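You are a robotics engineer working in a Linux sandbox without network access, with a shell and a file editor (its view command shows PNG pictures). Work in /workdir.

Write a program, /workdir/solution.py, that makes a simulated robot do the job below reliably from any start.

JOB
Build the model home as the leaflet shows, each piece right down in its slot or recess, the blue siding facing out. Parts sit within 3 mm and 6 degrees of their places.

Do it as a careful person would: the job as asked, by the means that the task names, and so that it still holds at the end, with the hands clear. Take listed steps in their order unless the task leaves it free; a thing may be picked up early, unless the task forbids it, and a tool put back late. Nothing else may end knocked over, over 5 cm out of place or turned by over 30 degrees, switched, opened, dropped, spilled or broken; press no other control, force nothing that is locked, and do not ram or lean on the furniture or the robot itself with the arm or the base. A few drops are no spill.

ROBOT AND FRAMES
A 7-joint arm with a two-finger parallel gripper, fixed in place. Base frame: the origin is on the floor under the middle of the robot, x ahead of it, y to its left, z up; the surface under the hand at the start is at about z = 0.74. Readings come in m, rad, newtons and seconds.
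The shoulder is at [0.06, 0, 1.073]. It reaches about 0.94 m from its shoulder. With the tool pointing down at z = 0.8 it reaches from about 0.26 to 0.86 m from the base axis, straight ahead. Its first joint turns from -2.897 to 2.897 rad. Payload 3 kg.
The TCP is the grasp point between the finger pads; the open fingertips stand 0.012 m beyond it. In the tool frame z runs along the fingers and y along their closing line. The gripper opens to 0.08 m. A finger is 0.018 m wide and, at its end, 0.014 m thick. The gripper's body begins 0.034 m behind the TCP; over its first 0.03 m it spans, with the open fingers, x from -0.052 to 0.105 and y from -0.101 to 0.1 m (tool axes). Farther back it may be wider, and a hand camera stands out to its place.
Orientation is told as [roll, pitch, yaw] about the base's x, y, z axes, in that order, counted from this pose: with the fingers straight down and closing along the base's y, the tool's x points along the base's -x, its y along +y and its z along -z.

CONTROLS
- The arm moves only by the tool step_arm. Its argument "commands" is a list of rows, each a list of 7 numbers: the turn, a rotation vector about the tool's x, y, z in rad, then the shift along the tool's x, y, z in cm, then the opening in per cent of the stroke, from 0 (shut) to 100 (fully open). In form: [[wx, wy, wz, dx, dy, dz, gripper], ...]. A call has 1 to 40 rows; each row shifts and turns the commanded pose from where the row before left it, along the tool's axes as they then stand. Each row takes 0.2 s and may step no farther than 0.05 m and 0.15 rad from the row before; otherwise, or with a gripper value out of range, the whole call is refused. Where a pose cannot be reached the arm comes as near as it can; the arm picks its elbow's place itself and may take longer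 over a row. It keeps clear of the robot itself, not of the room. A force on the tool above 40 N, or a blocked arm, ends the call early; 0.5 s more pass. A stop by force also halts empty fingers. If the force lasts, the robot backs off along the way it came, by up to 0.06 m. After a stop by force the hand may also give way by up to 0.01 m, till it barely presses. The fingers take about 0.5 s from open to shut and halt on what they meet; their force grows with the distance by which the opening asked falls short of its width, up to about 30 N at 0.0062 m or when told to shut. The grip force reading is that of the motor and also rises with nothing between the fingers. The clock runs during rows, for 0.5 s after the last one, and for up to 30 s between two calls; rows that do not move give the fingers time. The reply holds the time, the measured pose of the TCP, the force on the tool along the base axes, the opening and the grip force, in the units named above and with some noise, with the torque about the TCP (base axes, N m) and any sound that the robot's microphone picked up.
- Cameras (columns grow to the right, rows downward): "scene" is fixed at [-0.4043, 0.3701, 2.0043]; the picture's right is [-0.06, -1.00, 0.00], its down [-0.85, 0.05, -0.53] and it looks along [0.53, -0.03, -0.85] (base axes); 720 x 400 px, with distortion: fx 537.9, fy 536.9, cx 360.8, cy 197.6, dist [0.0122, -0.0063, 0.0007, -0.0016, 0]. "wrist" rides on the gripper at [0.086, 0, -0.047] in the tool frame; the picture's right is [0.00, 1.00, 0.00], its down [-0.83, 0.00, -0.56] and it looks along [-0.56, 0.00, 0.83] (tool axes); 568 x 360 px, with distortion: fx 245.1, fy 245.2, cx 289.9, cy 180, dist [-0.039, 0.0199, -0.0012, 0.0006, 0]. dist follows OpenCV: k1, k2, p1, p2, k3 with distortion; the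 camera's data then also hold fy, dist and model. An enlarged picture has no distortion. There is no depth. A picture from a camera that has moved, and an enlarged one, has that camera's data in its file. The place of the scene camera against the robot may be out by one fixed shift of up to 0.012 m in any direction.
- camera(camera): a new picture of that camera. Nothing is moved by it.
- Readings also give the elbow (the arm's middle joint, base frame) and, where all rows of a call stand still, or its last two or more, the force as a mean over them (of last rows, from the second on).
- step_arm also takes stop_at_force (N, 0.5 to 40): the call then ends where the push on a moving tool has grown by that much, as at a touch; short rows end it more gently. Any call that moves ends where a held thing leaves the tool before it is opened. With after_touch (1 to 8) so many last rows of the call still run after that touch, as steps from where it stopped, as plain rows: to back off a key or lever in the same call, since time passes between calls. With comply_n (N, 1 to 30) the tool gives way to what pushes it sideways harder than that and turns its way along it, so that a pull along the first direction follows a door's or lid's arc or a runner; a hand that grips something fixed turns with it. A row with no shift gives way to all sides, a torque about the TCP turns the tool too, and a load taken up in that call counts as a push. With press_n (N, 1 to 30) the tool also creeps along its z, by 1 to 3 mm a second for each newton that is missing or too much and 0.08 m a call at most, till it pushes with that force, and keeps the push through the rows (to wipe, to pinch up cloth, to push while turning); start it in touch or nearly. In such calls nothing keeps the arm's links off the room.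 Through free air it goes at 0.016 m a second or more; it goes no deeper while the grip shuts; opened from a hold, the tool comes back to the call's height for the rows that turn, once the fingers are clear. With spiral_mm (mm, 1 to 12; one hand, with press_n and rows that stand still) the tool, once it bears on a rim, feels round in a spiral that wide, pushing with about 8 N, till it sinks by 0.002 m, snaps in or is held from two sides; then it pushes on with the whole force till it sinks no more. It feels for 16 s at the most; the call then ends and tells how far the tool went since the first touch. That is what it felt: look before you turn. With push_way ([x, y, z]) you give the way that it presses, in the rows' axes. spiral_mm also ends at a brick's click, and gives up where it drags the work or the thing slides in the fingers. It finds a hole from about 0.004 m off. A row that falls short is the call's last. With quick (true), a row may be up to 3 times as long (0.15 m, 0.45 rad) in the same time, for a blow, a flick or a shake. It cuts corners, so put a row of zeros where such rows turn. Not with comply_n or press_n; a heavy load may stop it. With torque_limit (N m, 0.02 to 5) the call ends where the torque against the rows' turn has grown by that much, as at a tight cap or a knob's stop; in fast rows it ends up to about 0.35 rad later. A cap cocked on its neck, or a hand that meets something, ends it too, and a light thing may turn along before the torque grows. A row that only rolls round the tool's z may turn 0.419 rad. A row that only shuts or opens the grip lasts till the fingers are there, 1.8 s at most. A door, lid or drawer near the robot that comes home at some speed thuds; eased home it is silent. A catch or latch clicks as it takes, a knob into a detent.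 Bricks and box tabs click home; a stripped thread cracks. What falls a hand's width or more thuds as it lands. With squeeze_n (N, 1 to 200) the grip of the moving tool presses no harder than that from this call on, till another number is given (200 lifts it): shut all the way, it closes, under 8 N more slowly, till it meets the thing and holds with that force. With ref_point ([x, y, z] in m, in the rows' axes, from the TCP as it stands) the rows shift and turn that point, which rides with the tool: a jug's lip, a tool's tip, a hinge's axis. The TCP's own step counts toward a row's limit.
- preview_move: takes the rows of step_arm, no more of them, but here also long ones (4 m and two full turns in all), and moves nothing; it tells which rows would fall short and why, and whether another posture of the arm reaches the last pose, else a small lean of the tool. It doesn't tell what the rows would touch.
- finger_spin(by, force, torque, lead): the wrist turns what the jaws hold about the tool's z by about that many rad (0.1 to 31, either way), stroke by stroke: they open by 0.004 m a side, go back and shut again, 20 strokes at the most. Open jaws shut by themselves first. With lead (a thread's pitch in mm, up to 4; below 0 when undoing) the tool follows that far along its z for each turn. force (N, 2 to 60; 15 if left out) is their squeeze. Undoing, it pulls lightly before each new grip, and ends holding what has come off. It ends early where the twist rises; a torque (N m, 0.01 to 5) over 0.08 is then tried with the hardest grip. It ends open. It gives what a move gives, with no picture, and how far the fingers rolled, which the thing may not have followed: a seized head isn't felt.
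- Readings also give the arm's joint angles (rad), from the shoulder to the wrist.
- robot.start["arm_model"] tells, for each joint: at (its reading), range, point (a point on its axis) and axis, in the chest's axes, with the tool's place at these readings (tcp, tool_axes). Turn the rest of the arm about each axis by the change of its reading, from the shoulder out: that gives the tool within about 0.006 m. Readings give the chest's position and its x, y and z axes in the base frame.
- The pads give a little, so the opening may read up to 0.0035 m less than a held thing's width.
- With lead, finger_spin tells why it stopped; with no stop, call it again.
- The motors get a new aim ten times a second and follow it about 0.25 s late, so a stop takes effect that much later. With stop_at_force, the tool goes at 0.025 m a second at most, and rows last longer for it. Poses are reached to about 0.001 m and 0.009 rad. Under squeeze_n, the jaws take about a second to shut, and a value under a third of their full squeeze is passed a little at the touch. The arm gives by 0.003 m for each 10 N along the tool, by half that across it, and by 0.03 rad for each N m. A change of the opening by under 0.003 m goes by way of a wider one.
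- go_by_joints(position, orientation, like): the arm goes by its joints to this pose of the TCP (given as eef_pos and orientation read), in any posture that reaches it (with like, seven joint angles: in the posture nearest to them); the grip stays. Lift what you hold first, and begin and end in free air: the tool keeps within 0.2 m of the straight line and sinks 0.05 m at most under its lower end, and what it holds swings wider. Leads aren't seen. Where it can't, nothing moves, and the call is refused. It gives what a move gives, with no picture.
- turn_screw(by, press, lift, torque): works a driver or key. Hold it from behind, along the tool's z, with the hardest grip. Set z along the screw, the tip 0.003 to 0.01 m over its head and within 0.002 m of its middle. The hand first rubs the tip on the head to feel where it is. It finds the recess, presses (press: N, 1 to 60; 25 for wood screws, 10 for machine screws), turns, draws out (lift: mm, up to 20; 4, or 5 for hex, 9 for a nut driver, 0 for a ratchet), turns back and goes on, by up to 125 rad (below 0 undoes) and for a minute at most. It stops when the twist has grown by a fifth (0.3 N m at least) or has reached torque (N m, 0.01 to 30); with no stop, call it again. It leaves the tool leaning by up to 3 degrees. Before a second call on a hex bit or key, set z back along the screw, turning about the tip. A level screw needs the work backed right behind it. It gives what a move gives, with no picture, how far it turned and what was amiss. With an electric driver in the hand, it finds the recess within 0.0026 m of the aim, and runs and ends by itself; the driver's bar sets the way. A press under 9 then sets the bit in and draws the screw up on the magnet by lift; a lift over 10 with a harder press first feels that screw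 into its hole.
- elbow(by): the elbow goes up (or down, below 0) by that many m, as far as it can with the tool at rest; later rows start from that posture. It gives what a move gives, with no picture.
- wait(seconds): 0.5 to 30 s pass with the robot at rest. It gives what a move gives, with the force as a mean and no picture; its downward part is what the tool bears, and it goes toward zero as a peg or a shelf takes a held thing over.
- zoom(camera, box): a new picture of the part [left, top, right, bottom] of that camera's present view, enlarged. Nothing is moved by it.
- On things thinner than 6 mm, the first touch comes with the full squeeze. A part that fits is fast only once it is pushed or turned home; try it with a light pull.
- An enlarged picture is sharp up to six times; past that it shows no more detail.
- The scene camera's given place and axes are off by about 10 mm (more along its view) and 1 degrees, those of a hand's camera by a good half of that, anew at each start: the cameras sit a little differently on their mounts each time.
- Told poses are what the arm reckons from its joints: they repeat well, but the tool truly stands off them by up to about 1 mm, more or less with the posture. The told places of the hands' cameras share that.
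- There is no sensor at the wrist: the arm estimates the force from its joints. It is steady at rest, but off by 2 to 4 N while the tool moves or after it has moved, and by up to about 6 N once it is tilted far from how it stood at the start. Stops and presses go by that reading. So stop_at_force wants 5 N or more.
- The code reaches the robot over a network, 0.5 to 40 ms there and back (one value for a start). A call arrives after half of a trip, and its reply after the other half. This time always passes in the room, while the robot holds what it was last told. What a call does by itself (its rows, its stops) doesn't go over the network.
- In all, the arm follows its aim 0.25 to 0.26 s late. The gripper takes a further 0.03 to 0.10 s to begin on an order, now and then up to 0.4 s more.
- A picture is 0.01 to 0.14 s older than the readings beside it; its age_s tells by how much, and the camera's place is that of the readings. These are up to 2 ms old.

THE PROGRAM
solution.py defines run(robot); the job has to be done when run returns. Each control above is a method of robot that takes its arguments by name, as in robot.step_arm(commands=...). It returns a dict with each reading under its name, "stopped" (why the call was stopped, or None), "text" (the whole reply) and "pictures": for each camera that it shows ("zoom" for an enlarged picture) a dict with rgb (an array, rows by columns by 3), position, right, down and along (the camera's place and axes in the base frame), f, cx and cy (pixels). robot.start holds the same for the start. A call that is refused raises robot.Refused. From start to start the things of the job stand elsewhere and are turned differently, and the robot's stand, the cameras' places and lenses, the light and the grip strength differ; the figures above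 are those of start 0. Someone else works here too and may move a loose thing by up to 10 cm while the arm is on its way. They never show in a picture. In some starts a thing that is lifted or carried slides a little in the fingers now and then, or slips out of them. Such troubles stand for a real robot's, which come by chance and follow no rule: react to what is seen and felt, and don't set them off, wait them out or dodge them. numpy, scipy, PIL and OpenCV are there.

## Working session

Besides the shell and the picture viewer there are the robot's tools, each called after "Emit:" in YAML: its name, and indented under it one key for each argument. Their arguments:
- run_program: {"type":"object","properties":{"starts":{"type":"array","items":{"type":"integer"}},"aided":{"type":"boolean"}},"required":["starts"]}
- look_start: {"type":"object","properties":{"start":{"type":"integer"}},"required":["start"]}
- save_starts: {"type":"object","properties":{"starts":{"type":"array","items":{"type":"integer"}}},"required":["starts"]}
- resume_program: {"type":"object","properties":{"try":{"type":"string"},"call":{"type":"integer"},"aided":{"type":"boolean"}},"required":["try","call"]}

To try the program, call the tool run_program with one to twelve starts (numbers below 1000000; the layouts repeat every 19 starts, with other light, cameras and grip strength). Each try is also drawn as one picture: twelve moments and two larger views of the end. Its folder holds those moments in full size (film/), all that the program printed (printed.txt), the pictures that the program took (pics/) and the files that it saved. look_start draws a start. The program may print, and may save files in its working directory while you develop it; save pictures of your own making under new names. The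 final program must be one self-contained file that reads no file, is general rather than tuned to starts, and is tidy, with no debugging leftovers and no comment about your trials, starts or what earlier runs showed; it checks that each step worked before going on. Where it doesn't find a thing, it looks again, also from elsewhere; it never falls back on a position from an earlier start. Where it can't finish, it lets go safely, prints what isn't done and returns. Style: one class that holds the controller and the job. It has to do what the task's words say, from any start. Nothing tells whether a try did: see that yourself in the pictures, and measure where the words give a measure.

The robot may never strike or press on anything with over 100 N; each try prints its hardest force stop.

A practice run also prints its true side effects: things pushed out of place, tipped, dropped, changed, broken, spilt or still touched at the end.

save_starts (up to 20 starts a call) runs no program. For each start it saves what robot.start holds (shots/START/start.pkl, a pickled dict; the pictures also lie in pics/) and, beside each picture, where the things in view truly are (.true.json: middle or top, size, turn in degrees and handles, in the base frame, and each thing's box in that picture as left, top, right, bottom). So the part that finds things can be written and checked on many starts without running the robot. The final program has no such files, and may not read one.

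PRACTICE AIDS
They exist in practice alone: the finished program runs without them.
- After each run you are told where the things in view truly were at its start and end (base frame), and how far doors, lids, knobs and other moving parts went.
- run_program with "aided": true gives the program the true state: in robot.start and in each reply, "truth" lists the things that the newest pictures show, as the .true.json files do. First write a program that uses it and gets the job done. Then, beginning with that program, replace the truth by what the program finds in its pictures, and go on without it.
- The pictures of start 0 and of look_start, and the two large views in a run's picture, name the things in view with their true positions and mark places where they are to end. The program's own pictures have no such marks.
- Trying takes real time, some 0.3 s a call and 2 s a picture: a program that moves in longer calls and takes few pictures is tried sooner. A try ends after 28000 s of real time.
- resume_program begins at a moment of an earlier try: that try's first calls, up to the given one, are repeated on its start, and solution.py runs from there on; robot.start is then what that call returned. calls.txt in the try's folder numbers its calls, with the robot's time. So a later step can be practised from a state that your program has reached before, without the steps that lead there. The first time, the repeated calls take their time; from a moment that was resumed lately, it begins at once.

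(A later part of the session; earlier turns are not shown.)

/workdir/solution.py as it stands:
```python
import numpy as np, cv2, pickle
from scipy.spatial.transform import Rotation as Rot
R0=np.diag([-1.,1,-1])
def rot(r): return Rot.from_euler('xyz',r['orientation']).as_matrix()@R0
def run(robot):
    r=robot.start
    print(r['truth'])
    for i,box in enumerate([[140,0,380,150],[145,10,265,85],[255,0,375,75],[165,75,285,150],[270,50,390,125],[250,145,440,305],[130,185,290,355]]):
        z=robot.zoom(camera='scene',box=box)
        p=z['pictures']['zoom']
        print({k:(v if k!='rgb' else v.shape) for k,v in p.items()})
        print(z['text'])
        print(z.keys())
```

Emit:
run_program:
  starts: [12]
  aided: true

```text
start 12: the program ran to its end; ended at 0 s after 7 calls; force stops 0; side effects: none; picture: runs/003_start12/film.png
truly, at the start (base frame, m): model plot middle [0.44, 0.307, 0.754], turned -42.0 degrees; model door wall middle [0.308, 0.508, 0.78], turned 55.0 degrees; model window wall middle [0.274, 0.532, 0.78], turned 55.0 degrees; model end wall middle [0.162, 0.518, 0.78], turned 55.0 degrees; model end wall middle [0.247, 0.642, 0.78], turned 55.0 degrees; model partition middle [0.196, 0.494, 0.78], turned 55.0 degrees; model partition middle [0.282, 0.618, 0.78], turned 55.0 degrees; model kitchen counter middle [0.53, 0.07, 0.756], turned 85.0 degrees; model sofa middle [0.679, -0.077, 0.752], turned -146.0 degrees; model bathtub middle [0.359, 0.183, 0.749], turned -41.0 degrees; model bed middle [0.441, 0.061, 0.753], turned -143.0 degrees; model porch middle [0.666, 0.318, 0.758], turned 150.0 degrees; model steps middle [0.629, 0.064, 0.748], turned -173.0 degrees; model tree middle [0.527, -0.015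, 0.769], turned -91.0 degrees; model tree middle [0.651, 0.202, 0.769], turned 26.0 degrees; model roof middle [0.817, 0.218, 0.763], turned -29.0 degrees
truly, at the end (base frame, m): model plot middle [0.44, 0.307, 0.754], turned -42.0 degrees; model door wall middle [0.308, 0.508, 0.78], turned 55.0 degrees; model window wall middle [0.274, 0.532, 0.78], turned 55.0 degrees; model end wall middle [0.162, 0.518, 0.78], turned 55.0 degrees; model end wall middle [0.247, 0.642, 0.78], turned 55.0 degrees; model partition middle [0.196, 0.494, 0.78], turned 55.0 degrees; model partition middle [0.282, 0.618, 0.78], turned 55.0 degrees; model kitchen counter middle [0.53, 0.07, 0.756], turned 85.0 degrees; model sofa middle [0.679, -0.077, 0.752], turned -146.0 degrees; model bathtub middle [0.359, 0.183, 0.749], turned -41.0 degrees; model bed middle [0.441, 0.061, 0.753], turned -143.0 degrees; model porch middle [0.666, 0.318, 0.758], turned 150.0 degrees; model steps middle [0.629, 0.064, 0.748], turned -173.0 degrees; model tree middle [0.527, -0.015, 0.769], turned -91.0 degrees; model tree middle [0.651, 0.202, 0.769], turned 26.0 degrees; model roof middle [0.817, 0.218, 0.763], turned -29.0 degrees
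ext', '2.65 times; it has an f, cx and cy of its own', 'truth', 'pictures'])
{'position': array([0.1242, 0.1752, 1.8291]), 'right': array([ 0.3044, -0.9525,  0.    ]), 'down': array([-0.8902, -0.2845, -0.3557]), 'along': array([ 0.3388,  0.1083, -0.9346]), 'f': 2853.9, 'cx': 1183.4, 'cy': 995.7, 'age_s': 0.127, 'rgb': (399, 720, 3)}
5.31 times; it has an f, cx and cy of its own
dict_keys(['stopped', 'text', '5.31 times; it has an f, cx and cy of its own', 'truth', 'pictures'])
{'position': array([0.1242, 0.1752, 1.8291]), 'right': array([ 0.3044, -0.9525,  0.    ]), 'down': array([-0.8902, -0.2845, -0.3557]), 'along': array([ 0.3388,  0.1083, -0.9346]), 'f': 2853.9, 'cx': 602.1, 'cy': 1049.7, 'age_s': 0.114, 'rgb': (399, 720, 3)}
5.31 times; it has an f, cx and cy of its own
dict_keys(['stopped', 'text', '5.31 times; it has an f, cx and cy of its own', 'truth', 'pictures'])
{'position': array([0.1242, 0.1752, 1.8291]), 'right': array([ 0.3044, -0.9525,  0.    ]), 'down': array([-0.8902, -0.2845, -0.3557]), 'along': array([ 0.3388,  0.1083, -0.9346]), 'f': 2853.9, 'cx': 1078.5, 'cy': 651.1, 'age_s': 0.124, 'rgb': (399, 720, 3)}
5.31 times; it has an f, cx and cy of its own
dict_keys(['stopped', 'text', '5.31 times; it has an f, cx and cy of its own', 'truth', 'pictures'])
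{'position': array([0.1242, 0.1752, 1.8291]), 'right': array([ 0.3044, -0.9525,  0.    ]), 'down': array([-0.8902, -0.2845, -0.3557]), 'along': array([ 0.3388,  0.1083, -0.9346]), 'f': 2850.8, 'cx': 522.9, 'cy': 783.5, 'age_s': 0.11, 'rgb': (399, 720, 3)}
5.30 times; it has an f, cx and cy of its own
dict_keys(['stopped', 'text', '5.30 times; it has an f, cx and cy of its own', 'truth', 'pictures'])
{'position': array([0.1242, 0.1752, 1.8291]), 'right': array([ 0.3044, -0.9525,  0.    ]), 'down': array([-0.8902, -0.2845, -0.3557]), 'along': array([ 0.3388,  0.1083, -0.9346]), 'f': 1337.8, 'cx': 399.0, 'cy': 131.0, 'age_s': 0.12, 'rgb': (399, 720, 3)}
2.49 times; it has an f, cx and cy of its own
dict_keys(['stopped', 'text', '2.49 times; it has an f, cx and cy of its own', 'truth', 'pictures'])
{'position': array([0.1242, 0.1752, 1.8291]), 'right': array([ 0.3044, -0.9525,  0.    ]), 'down': array([-0.8902, -0.2845, -0.3557]), 'along': array([ 0.3388,  0.1083, -0.9346]), 'f': 1261.5, 'cx': 712.3, 'cy': 29.6, 'age_s': 0.13, 'rgb': (399, 720, 3)}
2.35 times; it has an f, cx and cy of its own
dict_keys(['stopped', 'text', '2.35 times; it has an f, cx and cy of its own', 'truth', 'pictures'])
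```

```bash
cd /workdir; ls -R runs/003_start12; cat runs/003_start12/calls.txt; head -c 1500 runs/003_start12/printed.txt; python3 -c "
import cv2,glob,numpy as np
f=sorted(glob.glob('runs/003_start12/pics/*zoom*.png'));print(f)
i=[cv2.imread(x) for x in f]
cv2.imwrite('dev/a.png',np.vstack([np.hstack(i[1:3]),np.hstack(i[3:5]),np.hstack(i[5:7])]))
"
```

```text
runs/003_start12:
calls.txt
film
film.png
pics
printed.txt
solution.py

runs/003_start12/film:
00_0s.png
01_0s.png
02_0s.png
03_0s.png
04_0s.png
05_0s.png
06_0s.png
07_0s.png
08_0s.png
09_0s.png
10_0s.png
11_0s.png

runs/003_start12/pics:
000_scene.json
000_scene.png
000_wrist.json
000_wrist.png
001_zoom.json
001_zoom.png
002_zoom.json
002_zoom.png
003_zoom.json
003_zoom.png
004_zoom.json
004_zoom.png
005_zoom.json
005_zoom.png
006_zoom.json
006_zoom.png
007_zoom.json
007_zoom.png
1 0.0 s zoom
2 0.1 s zoom
3 0.1 s zoom
4 0.1 s zoom
5 0.1 s zoom
6 0.1 s zoom
7 0.1 s zoom
[{'name': 'model plot', 'centre': [0.44, 0.307, 0.754], 'size': [0.32, 0.194, 0.028], 'yaw': -42.0, 'tilt': 0, 'foot_top_z': [0.74, 0.768]}, {'name': 'model door wall', 'centre': [0.308, 0.508, 0.78], 'size': [0.28, 0.006, 0.066], 'yaw': 55.0, 'tilt': 0, 'foot_top_z': [0.746, 0.813]}, {'name': 'model window wall', 'centre': [0.274, 0.532, 0.78], 'size': [0.28, 0.006, 0.066], 'yaw': 55.0, 'tilt': 0, 'foot_top_z': [0.746, 0.813]}, {'name': 'model end wall', 'centre': [0.162, 0.518, 0.78], 'size': [0.107, 0.006, 0.066], 'yaw': 55.0, 'tilt': 0, 'foot_top_z': [0.746, 0.813]}, {'name': 'model end wall', 'centre': [0.247, 0.642, 0.78], 'size': [0.107, 0.006, 0.066], 'yaw': 55.0, 'tilt': 0, 'foot_top_z': [0.746, 0.813]}, {'name': 'model partition', 'centre': [0.196, 0.494, 0.78], 'size': [0.107, 0.006, 0.066], 'yaw': 55.0, 'tilt': 0, 'foot_top_z': [0.746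, 0.813]}, {'name': 'model partition', 'centre': [0.282, 0.618, 0.78], 'size': [0.107, 0.006, 0.066], 'yaw': 55.0, 'tilt': 0, 'foot_top_z': [0.746, 0.813]}, {'name': 'model kitchen counter', 'centre': [0.53, 0.07, 0.756], 'size': [0.066, 0.017, 0.032], 'yaw': 85.0, 'tilt': 0, 'foot_top_z': [0.74, 0.772]}, {'name': 'model sofa', 'centre': [0.679, -0.077, 0.752], 'size': [0.046, 0.02, 0.024], 'yaw': -146.0, 'tilt': 0, 'foot_top_z': [0.74, 0.764]}, {'name': 'model bathtub', 'centre': [0.359, 0.183, 0.749], 'size': [0.02, 0.038, 0.019], 'yaw': -41.0, 'tilt': 0, 'foot_top_z': [0.74, 0.759]}, {'name': 'model bed', 'centre': [0.441, 0.061, 0['runs/003_start12/pics/001_zoom.png', 'runs/003_start12/pics/002_zoom.png', 'runs/003_start12/pics/003_zoom.png', 'runs/003_start12/pics/004_zoom.png', 'runs/003_start12/pics/005_zoom.png', 'runs/003_start12/pics/006_zoom.png', 'runs/003_start12/pics/007_zoom.png']
```

View /workdir/dev/a.png

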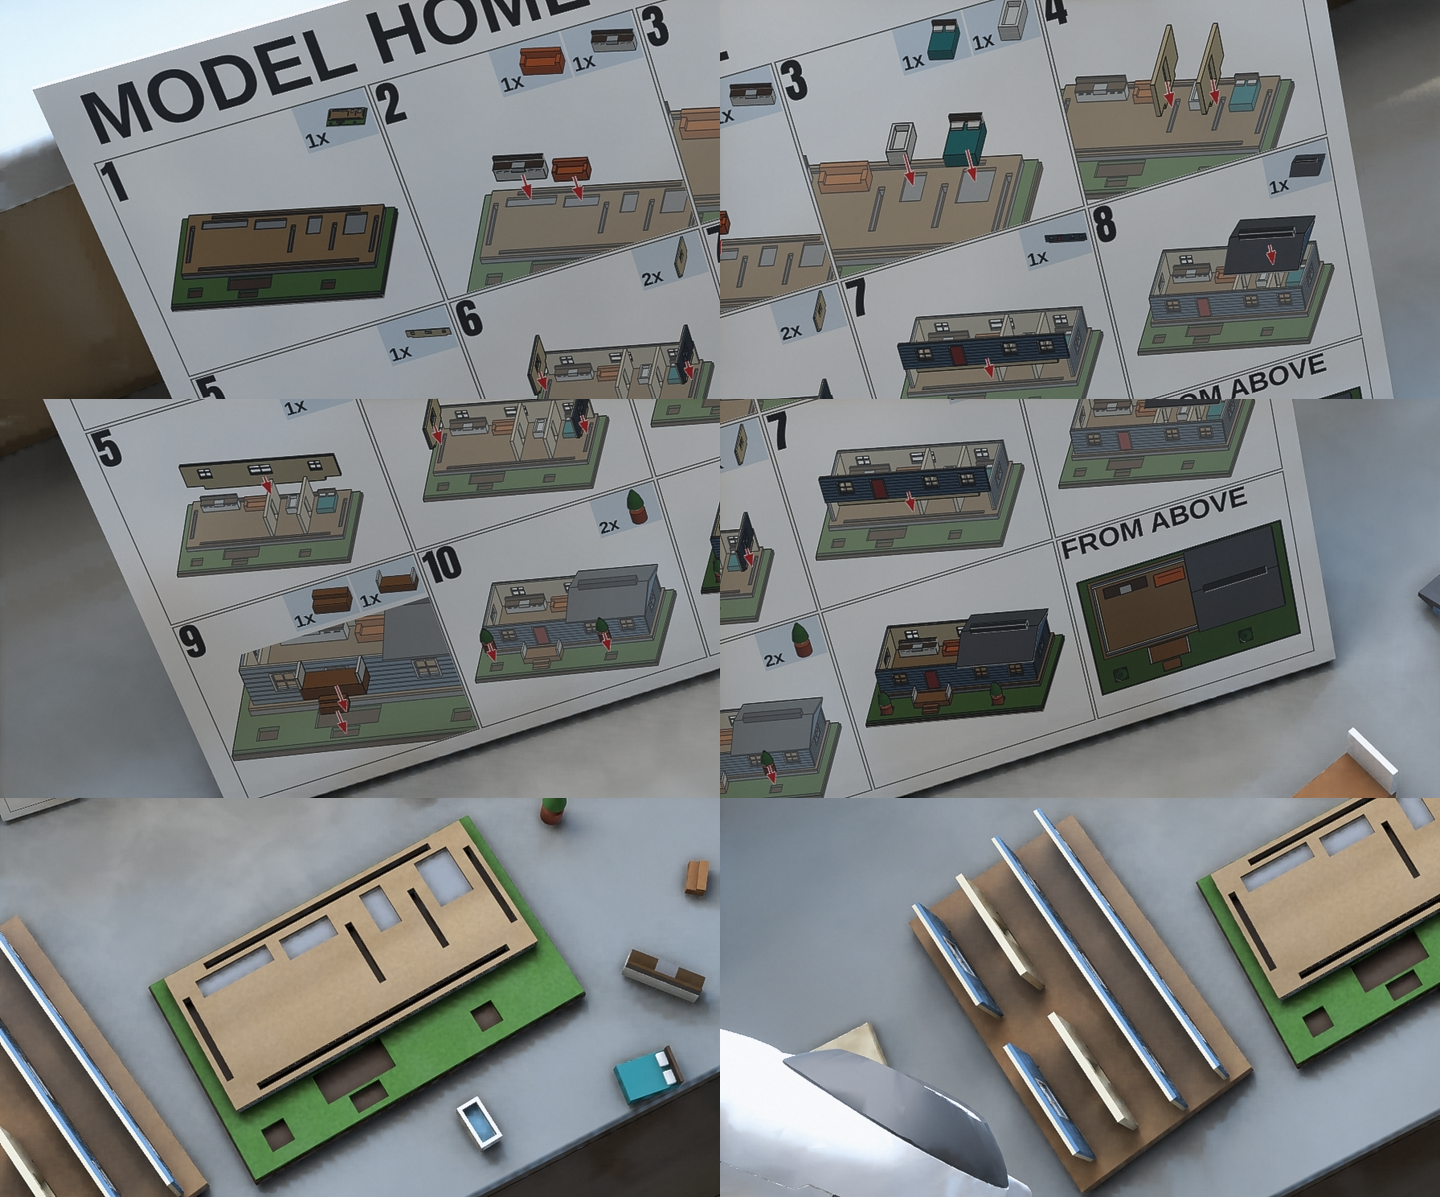

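View /workdir/runs/003_start12/film.png

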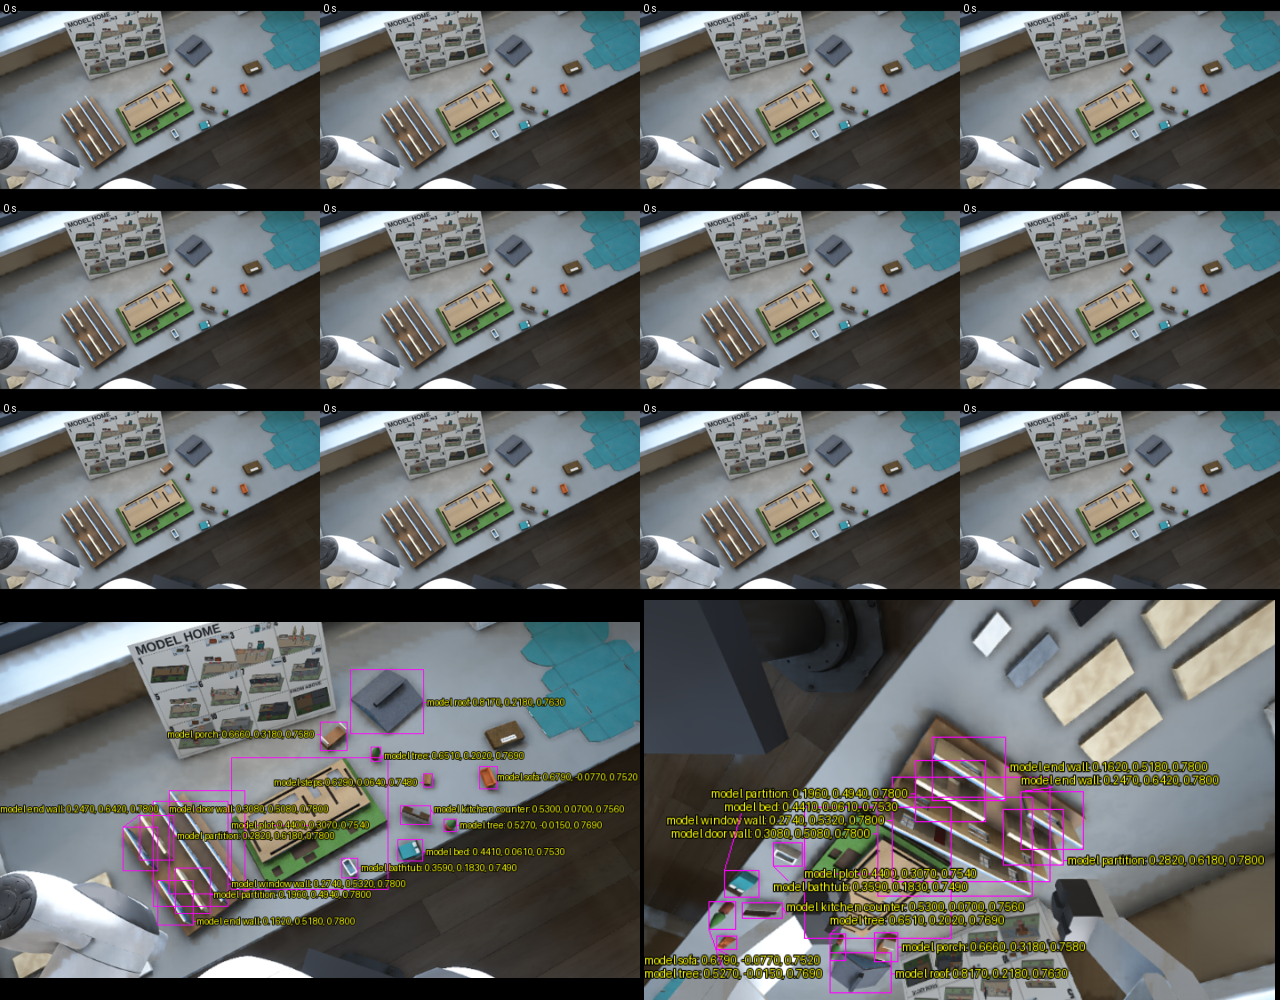

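```bash
cd /workdir; cat > dev/base.py <<'EOF'
import numpy as np, cv2, pickle, time
from scipy.spatial.transform import Rotation as Rot
R0=np.diag([-1.,1,-1])
def rot(r): return Rot.from_euler('xyz',r['orientation']).as_matrix()@R0
def Rz(a): return Rot.from_euler('z',a).as_matrix()
def tool(yaw,tilt=0): return Rz(yaw)@Rot.from_euler('y',tilt).as_matrix()@R0
class D:
    def __init__(s,robot):
        s.robot=robot; s.r=robot.start; s.g=100; s.log=[]
    def call(s,name,**k):
        t=time.time()
        r=getattr(s.robot,name)(**k)
        if 'eef_pos' in r: s.r=r
        print(name,'%.2fs'%(time.time()-t),list(r.get('pictures',{}).keys()),r['stopped'])
        return r
    def move(s,p,R,step=0.04,turn=0.12,hold=0,**k):
        p0=np.array(s.r['eef_pos']);Ra=rot(s.r)
        w=Rot.from_matrix(Ra.T@R).as_rotvec()
        n=int(max(1,np.ceil(np.linalg.norm(p-p0)/step),np.ceil(np.linalg.norm(w)/turn)))
        rows=[]
        for i in range(n):
            Ri=Ra@Rot.from_rotvec(w*i/n).as_matrix()
            rows.append([*(w/n),*(100*Ri.T@(p-p0)/n),s.g])
        rows+= [[0]*6+[s.g]]*hold
        r=s.call('step_arm',commands=[[float(x) for x in q] for q in rows],**k)
        print('  err',np.round(1000*(np.array(r['eef_pos'])-p),2),np.round(Rot.from_matrix(rot(r)@R.T).as_rotvec(),4),r['joint angles'],r['force'],r['time'])
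        return r
    def shot(s,tag,cam='wrist',box=None):
        r=s.call('zoom',camera=cam,box=[float(b) for b in box]) if box is not None else s.call('camera',camera=cam)
        p=list(r['pictures'].values())[0]
        s.log.append(dict(tag=tag,cam=cam,pic=dict(p),r={k:v for k,v in s.r.items() if k!='pictures'},truth=r.get('truth')))
        return p
    def save(s): pickle.dump(s.log,open('log.pkl','wb'))
def proj(c,P):
    d=np.array(P)-c['position']
    return np.array([c['cx']+c['f']*d@c['right']/(d@c['along']),c['cy']+c['f']*d@c['down']/(d@c['along'])])
def boxat(c,P,zoom,W=568,H=360):
    u,v=proj(c,P); w,h=W/zoom/2,H/zoom/2
    u=np.clip(u,w,W-w);v=np.clip(v,h,H-h)
    return [u-w,v-h,u+w,v+h]
EOF
cat dev/base.py > solution.py; cat >> solution.py <<'EOF'
def run(robot):
    d=D(robot)
    sc=robot.start['pictures']['scene']
    p=np.array([0.5,-0.1,0.95])
    r=d.move(np.array([0.5,0.1,1.05]),tool(0))
    print(r['text']); print(r.keys())
    d.move(p,tool(0))
    d.move(p,tool(0))
    for yaw in [0.4,0.4+np.pi/2,0.4-np.pi/2]:
        if yaw<0: d.move(p,tool(0))
        d.move(p,tool(yaw),hold=2)
        d.shot('grip','scene',boxat(sc,p+[0,0,0.05],1.5,720,400))
    d.g=0
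    d.move(p,tool(0),hold=3)
    d.shot('shut')
    d.shot('shutz',box=[200,220,380,360])
    d.save()
EOF
```

```text
(no output)
```

Emit:
run_program:
  starts: [8]
  aided: true

```text
start 8: the program ran to its end; ended at 20 s after 13 calls; force stops 0; side effects: none; picture: runs/004_start8/film.png
truly, at the start (base frame, m): model plot middle [0.333, 0.351, 0.754], turned 133.0 degrees; model door wall middle [0.215, 0.546, 0.78], turned 51.0 degrees; model window wall middle [0.182, 0.573, 0.78], turned 51.0 degrees; model end wall middle [0.07, 0.567, 0.78], turned 51.0 degrees; model end wall middle [0.164, 0.684, 0.78], turned 51.0 degrees; model partition middle [0.102, 0.541, 0.78], turned 51.0 degrees; model partition middle [0.196, 0.657, 0.78], turned 51.0 degrees; model kitchen counter middle [0.419, 0.074, 0.756], turned -13.0 degrees; model sofa middle [0.586, 0.172, 0.752], turned 139.0 degrees; model bathtub middle [0.238, 0.25, 0.749], turned 151.0 degrees; model bed middle [0.502, 0.159, 0.753], turned -74.0 degrees; model porch middle [0.563, -0.076, 0.758], turned -39.0 degrees; model steps middle [0.602, 0.32, 0.748], turned 38.0 degrees; model tree middle [0.638, 0.027, 0.769], turned -138.0 degrees; model tree middle [0.564, 0.009, 0.769], turned -31.0 degrees; model roof middle [0.683, 0.248, 0.763], turned 60.0 degrees
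truly, at the end (base frame, m): model plot middle [0.333, 0.351, 0.754], turned 133.0 degrees; model kitchen counter middle [0.419, 0.074, 0.756], turned -13.0 degrees; model sofa middle [0.586, 0.172, 0.752], turned 139.0 degrees; model bathtub middle [0.238, 0.25, 0.749], turned 151.0 degrees; model bed middle [0.502, 0.159, 0.753], turned -74.0 degrees; model porch middle [0.563, -0.076, 0.758], turned -39.0 degrees; model steps middle [0.602, 0.32, 0.748], turned 38.0 degrees; model tree middle [0.638, 0.027, 0.769], turned -138.0 degrees; model tree middle [0.564, 0.009, 0.769], turned -31.0 degrees; model roof middle [0.683, 0.248, 0.763], turned 60.0 degrees; countertop sample middle [0.704, -0.06, 0.748], turned -51.0 degrees
step_arm 1.86s [] None
  err [ 0.1 -0.6  0. ] [0.002 0.003 0.002] [0.639, -0.284, -0.401, 2.414, -0.127, 0.998, 0.319] [-1.5, 1.4, 0.2] 2.3
time: 2.3
eef_pos: [0.5001, 0.0994, 1.05]
orientation: [0.002, 0.003, 0.002]
force: [-1.5, 1.4, 0.2]
torque: [-0.13, -0.12, -0.07]
width: 0.08
finger_force: 0.2
joint angles: [0.639, -0.284, -0.401, 2.414, -0.127, 0.998, 0.319]
elbow: [0.0671, -0.0351, 1.3979]
joints allow a turn about the tool's z of: [1.745, -4.538]
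chest position: [-0.0001, 0.0, 1.0731]
chest axes: [[1.0, 0.0, 0.0001], [0.0, 1.0, 0.0], [-0.0001, 0.0, 1.0]]
dict_keys(['stopped', 'text', 'time', 'eef_pos', 'orientation', 'force', 'torque', 'width', 'finger_force', 'joint angles', 'elbow', "joints allow a turn about the tool's z of", 'chest position', 'chest axes', 'truth', 'pictures'])
step_arm 1.57s [] None
  err [-0.1  0.   1.4] [-0.001 -0.005 -0.003] [0.445, -0.131, -0.675, 2.534, -0.126, 0.709, -0.127] [-1.4, 2.3, 0.0] 4.2
step_arm 0.68s [] None
  err [ 0.1 -0.3 -0.3] [-0.005  0.004  0.006] [0.447, -0.122, -0.675, 2.531, -0.126, 0.714, -0.136] [-1.2, 1.3, 0.2] 4.9
step_arm 1.34s [] None
  err [ 0.1  0.9 -0.6] [ 0.0025 -0.0033 -0.004 ] [0.473, -0.127, -0.702, 2.532, -0.12, 0.709, -0.531] [-1.5, 1.8, 1.6] 6.6
zoom 2.10s ['zoom'] None
step_arm 2.89s [] None
  err [-0.3 -0.5  0. ] [-0.0026  0.0011  0.0022] [0.67, -0.155, -0.906, 2.529, -0.19, 0.719, -2.058] [-0.4, 3.0, 1.0] 10.3
zoom 1.22s ['zoom'] None
step_arm 2.98s [] None
  err [ 0.  -0.7  0.1] [-0.002  0.002 -0.007] [0.428, -0.122, -0.66, 2.529, -0.117, 0.714, -0.133] [-0.7, 1.1, 0.4] 14.3
step_arm 2.86s [] None
  err [ 0.   0.3 -0.1] [ 0.0028  0.0012 -0.0002] [0.394, -0.12, -0.625, 2.531, -0.103, 0.712, 1.023] [-1.0, 1.2, 0.6] 17.2
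zoom 1.21s ['zoom'] None
step_arm 1.88s [] None
  err [ 0.  -0.2 -0.5] [ 0.005 -0.003  0.002] [0.461, -0.127, -0.693, 2.534, -0.117, 0.707, -0.141] [0.0, 0.7, -1.0] 20.3
camera 1.53s ['wrist'] None
zoom 0.70s ['zoom'] None
```

```bash
cd /workdir; ls runs/004_start8 runs/004_start8/pics; cat > dev/mont.py <<'EOF'
import cv2,glob,numpy as np,sys
def mont(ims,cols,out,scale=1):
    h=max(i.shape[0] for i in ims);w=max(i.shape[1] for i in ims)
    rows=-(-len(ims)//cols)
    M=np.zeros((rows*h,cols*w,3),np.uint8)
    for k,i in enumerate(ims): M[k//cols*h:k//cols*h+i.shape[0],k%cols*w:k%cols*w+i.shape[1]]=i
    if scale!=1: M=cv2.resize(M,None,fx=scale,fy=scale,interpolation=cv2.INTER_AREA if scale<1 else cv2.INTER_CUBIC)
    cv2.imwrite(out,M,[1,93] if out.endswith('jpg') else [])
if __name__=='__main__':
    out=sys.argv[1];cols=int(sys.argv[2]);scale=float(sys.argv[3])
    ims=[]
    for f in sys.argv[4:]:
        i=cv2.imread(f);cv2.putText(i,f.split('/')[-1][:-4],(4,14),0,0.45,(0,255,255),1);ims.append(i)
    mont(ims,cols,out,scale)
EOF
python3 dev/mont.py dev/a.jpg 2 1 $(ls runs/004_start8/pics/*.png | tail -n +3)
```

```text
runs/004_start8:
calls.txt
film
film.png
log.pkl
pics
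printed.txt
solution.py

runs/004_start8/pics:
000_scene.json
000_scene.png
000_wrist.json
000_wrist.png
006_zoom.json
006_zoom.png
008_zoom.json
008_zoom.png
012_zoom.json
012_zoom.png
015_wrist.json
015_wrist.png
016_zoom.json
016_zoom.png
```

View /workdir/dev/a.jpg

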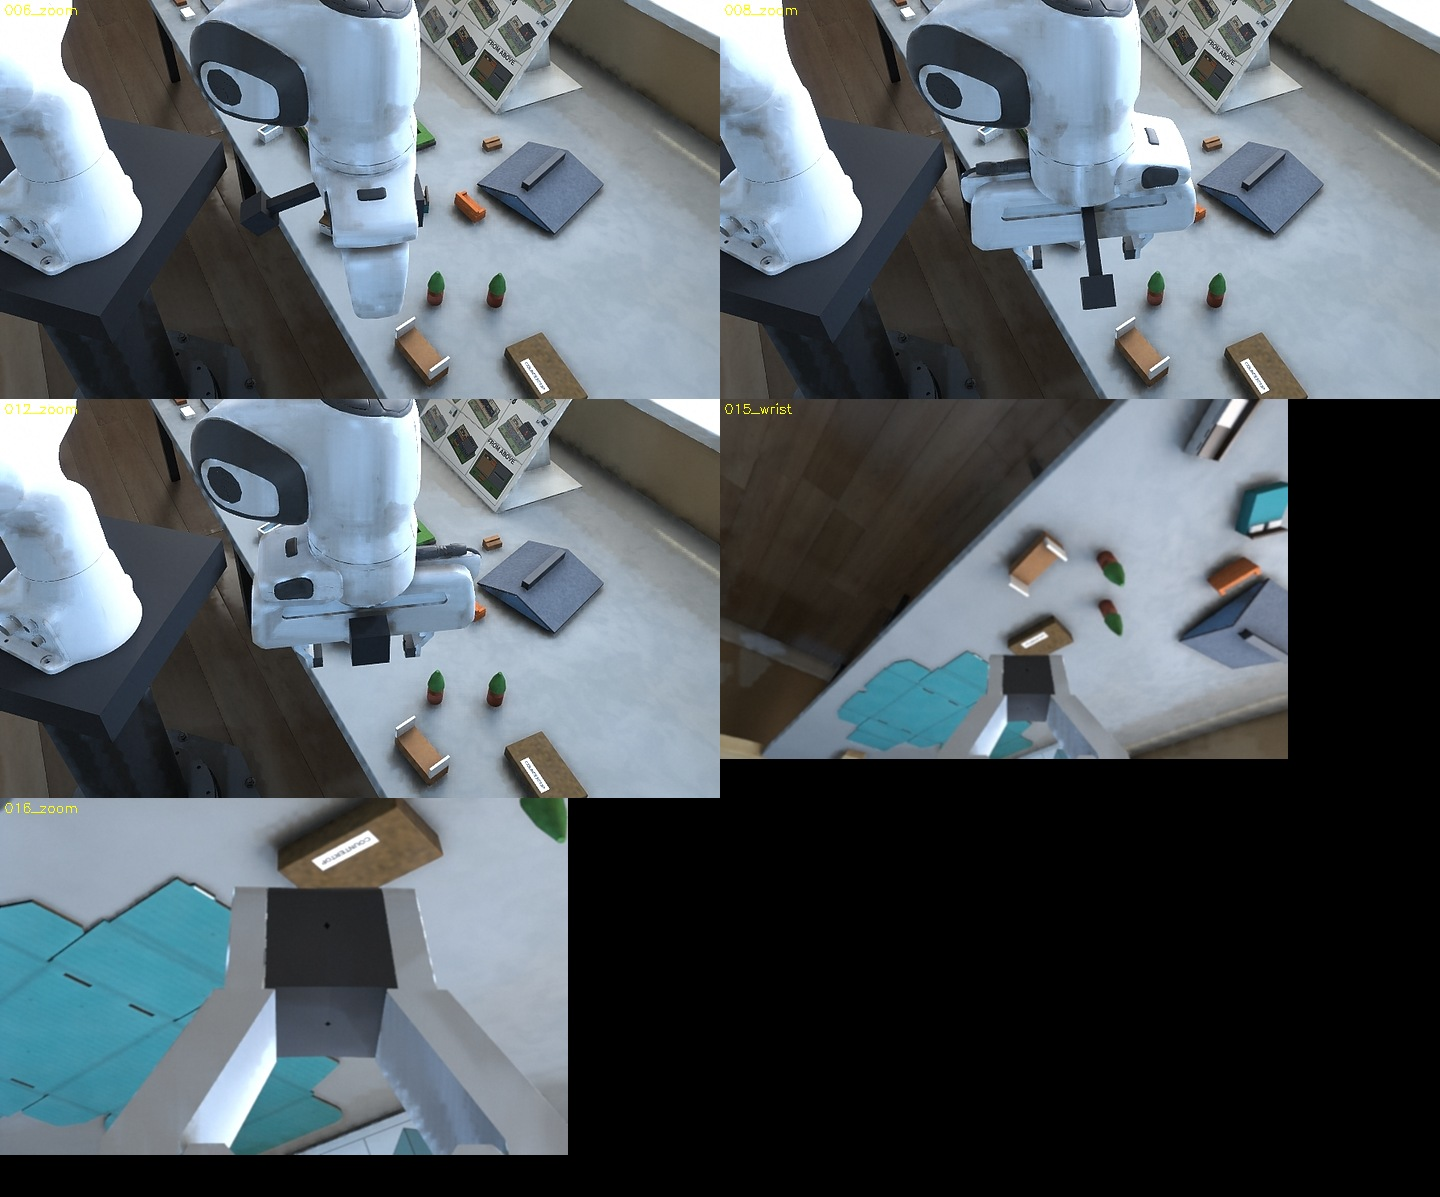

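```bash
cd /workdir; cat >> dev/base.py <<'EOF'
CAM=np.array([0.086,0,-0.047]); AL=np.array([-0.5623,0,0.8269])
def backp(c,uv,z):
    d=c['along']+(uv[0]-c['cx'])/c['f']*c['right']+(uv[1]-c['cy'])/c['f']*c['down']
    return c['position']+d*(z-c['position'][2])/d[2]
def wristcam(r):
    R=rot(r);p=np.array(r['eef_pos'])
    return dict(position=p+R@CAM,right=R@[0,1,0],down=R@[-0.8269,0,-0.5623],along=R@AL,f=245.1,cx=289.9,cy=180)
def viewpose(P,yaw,dist,elev,tilt=0):
    "camera at dist from P, looking along heading yaw, elev from the vertical"
    R=tool(yaw,tilt)
    c=np.array(P)+dist*np.array([-np.sin(elev)*np.cos(yaw),-np.sin(elev)*np.sin(yaw),np.cos(elev)])
    return c-R@CAM,R
def goyaw(d,p,yaw,tilt=0,hold=1):
    "move with yaw unwrapped relative to arm heading"
    R=rot(d.r); y0=np.arctan2(-R[0,1],R[1,1]); p0=np.array(d.r['eef_pos'])
    h0=np.arctan2(p0[1],p0[0]-.06);h1=np.arctan2(p[1],p[0]-.06)
    y0=h0+(y0-h0+2.35)%(2*np.pi)-2.35; y1=h1+(yaw-h1+2.35)%(2*np.pi)-2.35
    n=int(np.ceil(abs(y1-y0)/2.5))
    for i in range(1,n): d.move(p0+(p-p0)*i/n,tool(y0+(y1-y0)*i/n))
    return d.move(p,tool(y1,tilt),hold=hold)
EOF
cat dev/base.py > solution.py; cat >> solution.py <<'EOF'
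def run(robot):
    d=D(robot)
    sc=robot.start['pictures']['scene']
    T=robot.start['truth']
    a=backp(sc,(200,153),0.74);b=backp(sc,(378,100),0.74)
    print(a,b)
    u=(b-a)/np.linalg.norm(b-a); n=np.array([-u[1],u[0],0]); yaw=np.arctan2(n[1],n[0])
    P=(a+b)/2+n*0.07+[0,0,0.12]
    p,R=viewpose(P,yaw,0.36,0.95,-0.35)
    goyaw(d,p,yaw,-0.35)
    d.shot('leaf')
    for y in range(3):
        for x in range(4):
            cx=290+(x-1.5)*62; cy=180+(y-1)*58+8
            d.shot('leaf',box=[cx-55,cy-35,cx+55,cy+35])
    pl=[t for t in T if t['name']=='model plot'][0]
    P=np.array(pl['centre']);py=np.radians(pl['yaw'])
    for k,(yaw,el) in enumerate([(py+np.pi/2,0.6),(py+np.pi/2,0.1),(py+np.pi,0.5),(py+1.5*np.pi-0.2,0.5),(py,0.5)]):
        p,R=viewpose(P,yaw,0.32,el)
        goyaw(d,p,yaw)
        c=wristcam(d.r)
        d.shot('plot',box=boxat(c,P,1.8 if k in (0,1,3) else 1.2))
        for x in (-0.09,0,0.09):
            d.shot('plot',box=boxat(c,P+x*np.array([np.cos(py),np.sin(py),0]),2.6))
    d.save()
EOF
```

```text
(no output)
```

Emit:
run_program:
  starts: [12]
  aided: true

```text
start 12: the program ran to its end; ended at 23 s after 40 calls; force stops 0; side effects: none; picture: runs/005_start12/film.png
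truly, at the start (base frame, m): model plot middle [0.44, 0.307, 0.754], turned -42.0 degrees; model door wall middle [0.308, 0.508, 0.78], turned 55.0 degrees; model window wall middle [0.274, 0.532, 0.78], turned 55.0 degrees; model end wall middle [0.162, 0.518, 0.78], turned 55.0 degrees; model end wall middle [0.247, 0.642, 0.78], turned 55.0 degrees; model partition middle [0.196, 0.494, 0.78], turned 55.0 degrees; model partition middle [0.282, 0.618, 0.78], turned 55.0 degrees; model kitchen counter middle [0.53, 0.07, 0.756], turned 85.0 degrees; model sofa middle [0.679, -0.077, 0.752], turned -146.0 degrees; model bathtub middle [0.359, 0.183, 0.749], turned -41.0 degrees; model bed middle [0.441, 0.061, 0.753], turned -143.0 degrees; model porch middle [0.666, 0.318, 0.758], turned 150.0 degrees; model steps middle [0.629, 0.064, 0.748], turned -173.0 degrees; model tree middle [0.527, -0.015, 0.769], turned -91.0 degrees; model tree middle [0.651, 0.202, 0.769], turned 26.0 degrees; model roof middle [0.817, 0.218, 0.763], turned -29.0 degrees
truly, at the end (base frame, m): model plot middle [0.44, 0.307, 0.754], turned -42.0 degrees; model door wall middle [0.308, 0.508, 0.78], turned 55.0 degrees; model window wall middle [0.274, 0.532, 0.78], turned 55.0 degrees; model end wall middle [0.162, 0.518, 0.78], turned 55.0 degrees; model end wall middle [0.247, 0.642, 0.78], turned 55.0 degrees; model partition middle [0.196, 0.494, 0.78], turned 55.0 degrees; model partition middle [0.282, 0.618, 0.78], turned 55.0 degrees; model kitchen counter middle [0.53, 0.07, 0.756], turned 85.0 degrees; model sofa middle [0.679, -0.077, 0.752], turned -146.0 degrees; model bathtub middle [0.359, 0.183, 0.749], turned -41.0 degrees; model bed middle [0.441, 0.061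, 0.753], turned -143.0 degrees; model porch middle [0.666, 0.318, 0.758], turned 150.0 degrees; model steps middle [0.629, 0.064, 0.748], turned -173.0 degrees; model tree middle [0.527, -0.015, 0.769], turned -91.0 degrees; model tree middle [0.651, 0.202, 0.769], turned 26.0 degrees; model roof middle [0.817, 0.218, 0.763], turned -29.0 degrees
[0.51119209 0.67652378 0.74      ] [0.76266574 0.3372572  0.74      ]
step_arm 2.50s [] None
  err [ 0.54 -0.4  -0.34] [-0.0039  0.0021  0.0005] [0.812, 0.15, -0.073, 2.035, -0.044, 0.614, 0.134] [0.1, 0.1, 0.4] 3.1
camera 1.30s ['wrist'] None
zoom 0.60s ['zoom'] None
zoom 0.50s ['zoom'] None
zoom 0.54s ['zoom'] None
zoom 0.52s ['zoom'] None
zoom 0.52s ['zoom'] None
zoom 0.52s ['zoom'] None
zoom 0.47s ['zoom'] None
zoom 0.47s ['zoom'] None
zoom 0.49s ['zoom'] None
zoom 0.48s ['zoom'] None
zoom 0.49s ['zoom'] None
zoom 0.51s ['zoom'] None
step_arm 1.95s [] None
  err [-1.04  0.17 -0.91] [ 0.0048  0.0024 -0.0058] [0.815, -0.314, -0.18, 2.693, -0.072, 0.759, -0.136] [1.0, 1.2, 0.9] 5.4
zoom 1.45s ['zoom'] None
zoom 0.67s ['zoom'] None
zoom 0.53s ['zoom'] None
zoom 0.55s ['zoom'] None
step_arm 1.16s [] None
  err [-0.17  1.03 -0.2 ] [-0.0036  0.0005  0.0032] [0.843, 0.035, -0.147, 2.149, 0.003, 0.962, -0.145] [-1.6, 0.0, 0.2] 7.0
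zoom 0.79s ['zoom'] None
zoom 0.64s ['zoom'] None
zoom 0.63s ['zoom'] None
zoom 0.54s ['zoom'] None
step_arm 2.47s [] None
  err [-0.6  -0.09  0.27] [ 0.0043 -0.0012  0.0004] [0.735, -0.026, -0.187, 2.332, -0.003, 0.834, -1.861] [-0.2, 1.7, -1.2] 10.5
zoom 1.41s ['zoom'] None
zoom 0.57s ['zoom'] None
zoom 0.50s ['zoom'] None
zoom 0.54s ['zoom'] None
step_arm 2.52s [] None
  err [ 0.74  0.56 -0.33] [-0.0012 -0.0034  0.0008] [0.74, 0.122, -0.066, 2.143, 0.007, 0.874, -3.11] [0.9, -0.5, 1.0] 13.7
zoom 0.91s ['zoom'] None
zoom 0.65s ['zoom'] None
zoom 0.58s ['zoom'] None
zoom 0.56s ['zoom'] None
step_arm 3.49s [] None
  err [-0.3  -0.31  0.54] [ 0.0041  0.0028 -0.0016] [0.799, 0.016, -0.059, 2.279, 0.009, 0.846, -0.787] [0.4, 0.2, 0.0] 18.1
step_arm 4.12s [] None
  err [ 0.3  -0.01  0.27] [-0.0037  0.0033  0.    ] [0.759, -0.08, 0.058, 2.393, 0.005, 0.833, 1.546] [0.4, -0.2, 0.3] 22.7
zoom 0.93s ['zoom'] None
zoom 0.65s ['zoom'] None
zoom 0.55s ['zoom'] None
zoom 0.55s ['zoom'] None
```

```bash
cd /workdir; F=($(ls runs/005_start12/pics/*.png | tail -n +3)); python3 dev/mont.py dev/a.jpg 3 1.1 ${F[@]:1:12};  python3 dev/mont.py dev/b.jpg 3 1 ${F[@]:13:12}
```

```text
(no output)
```

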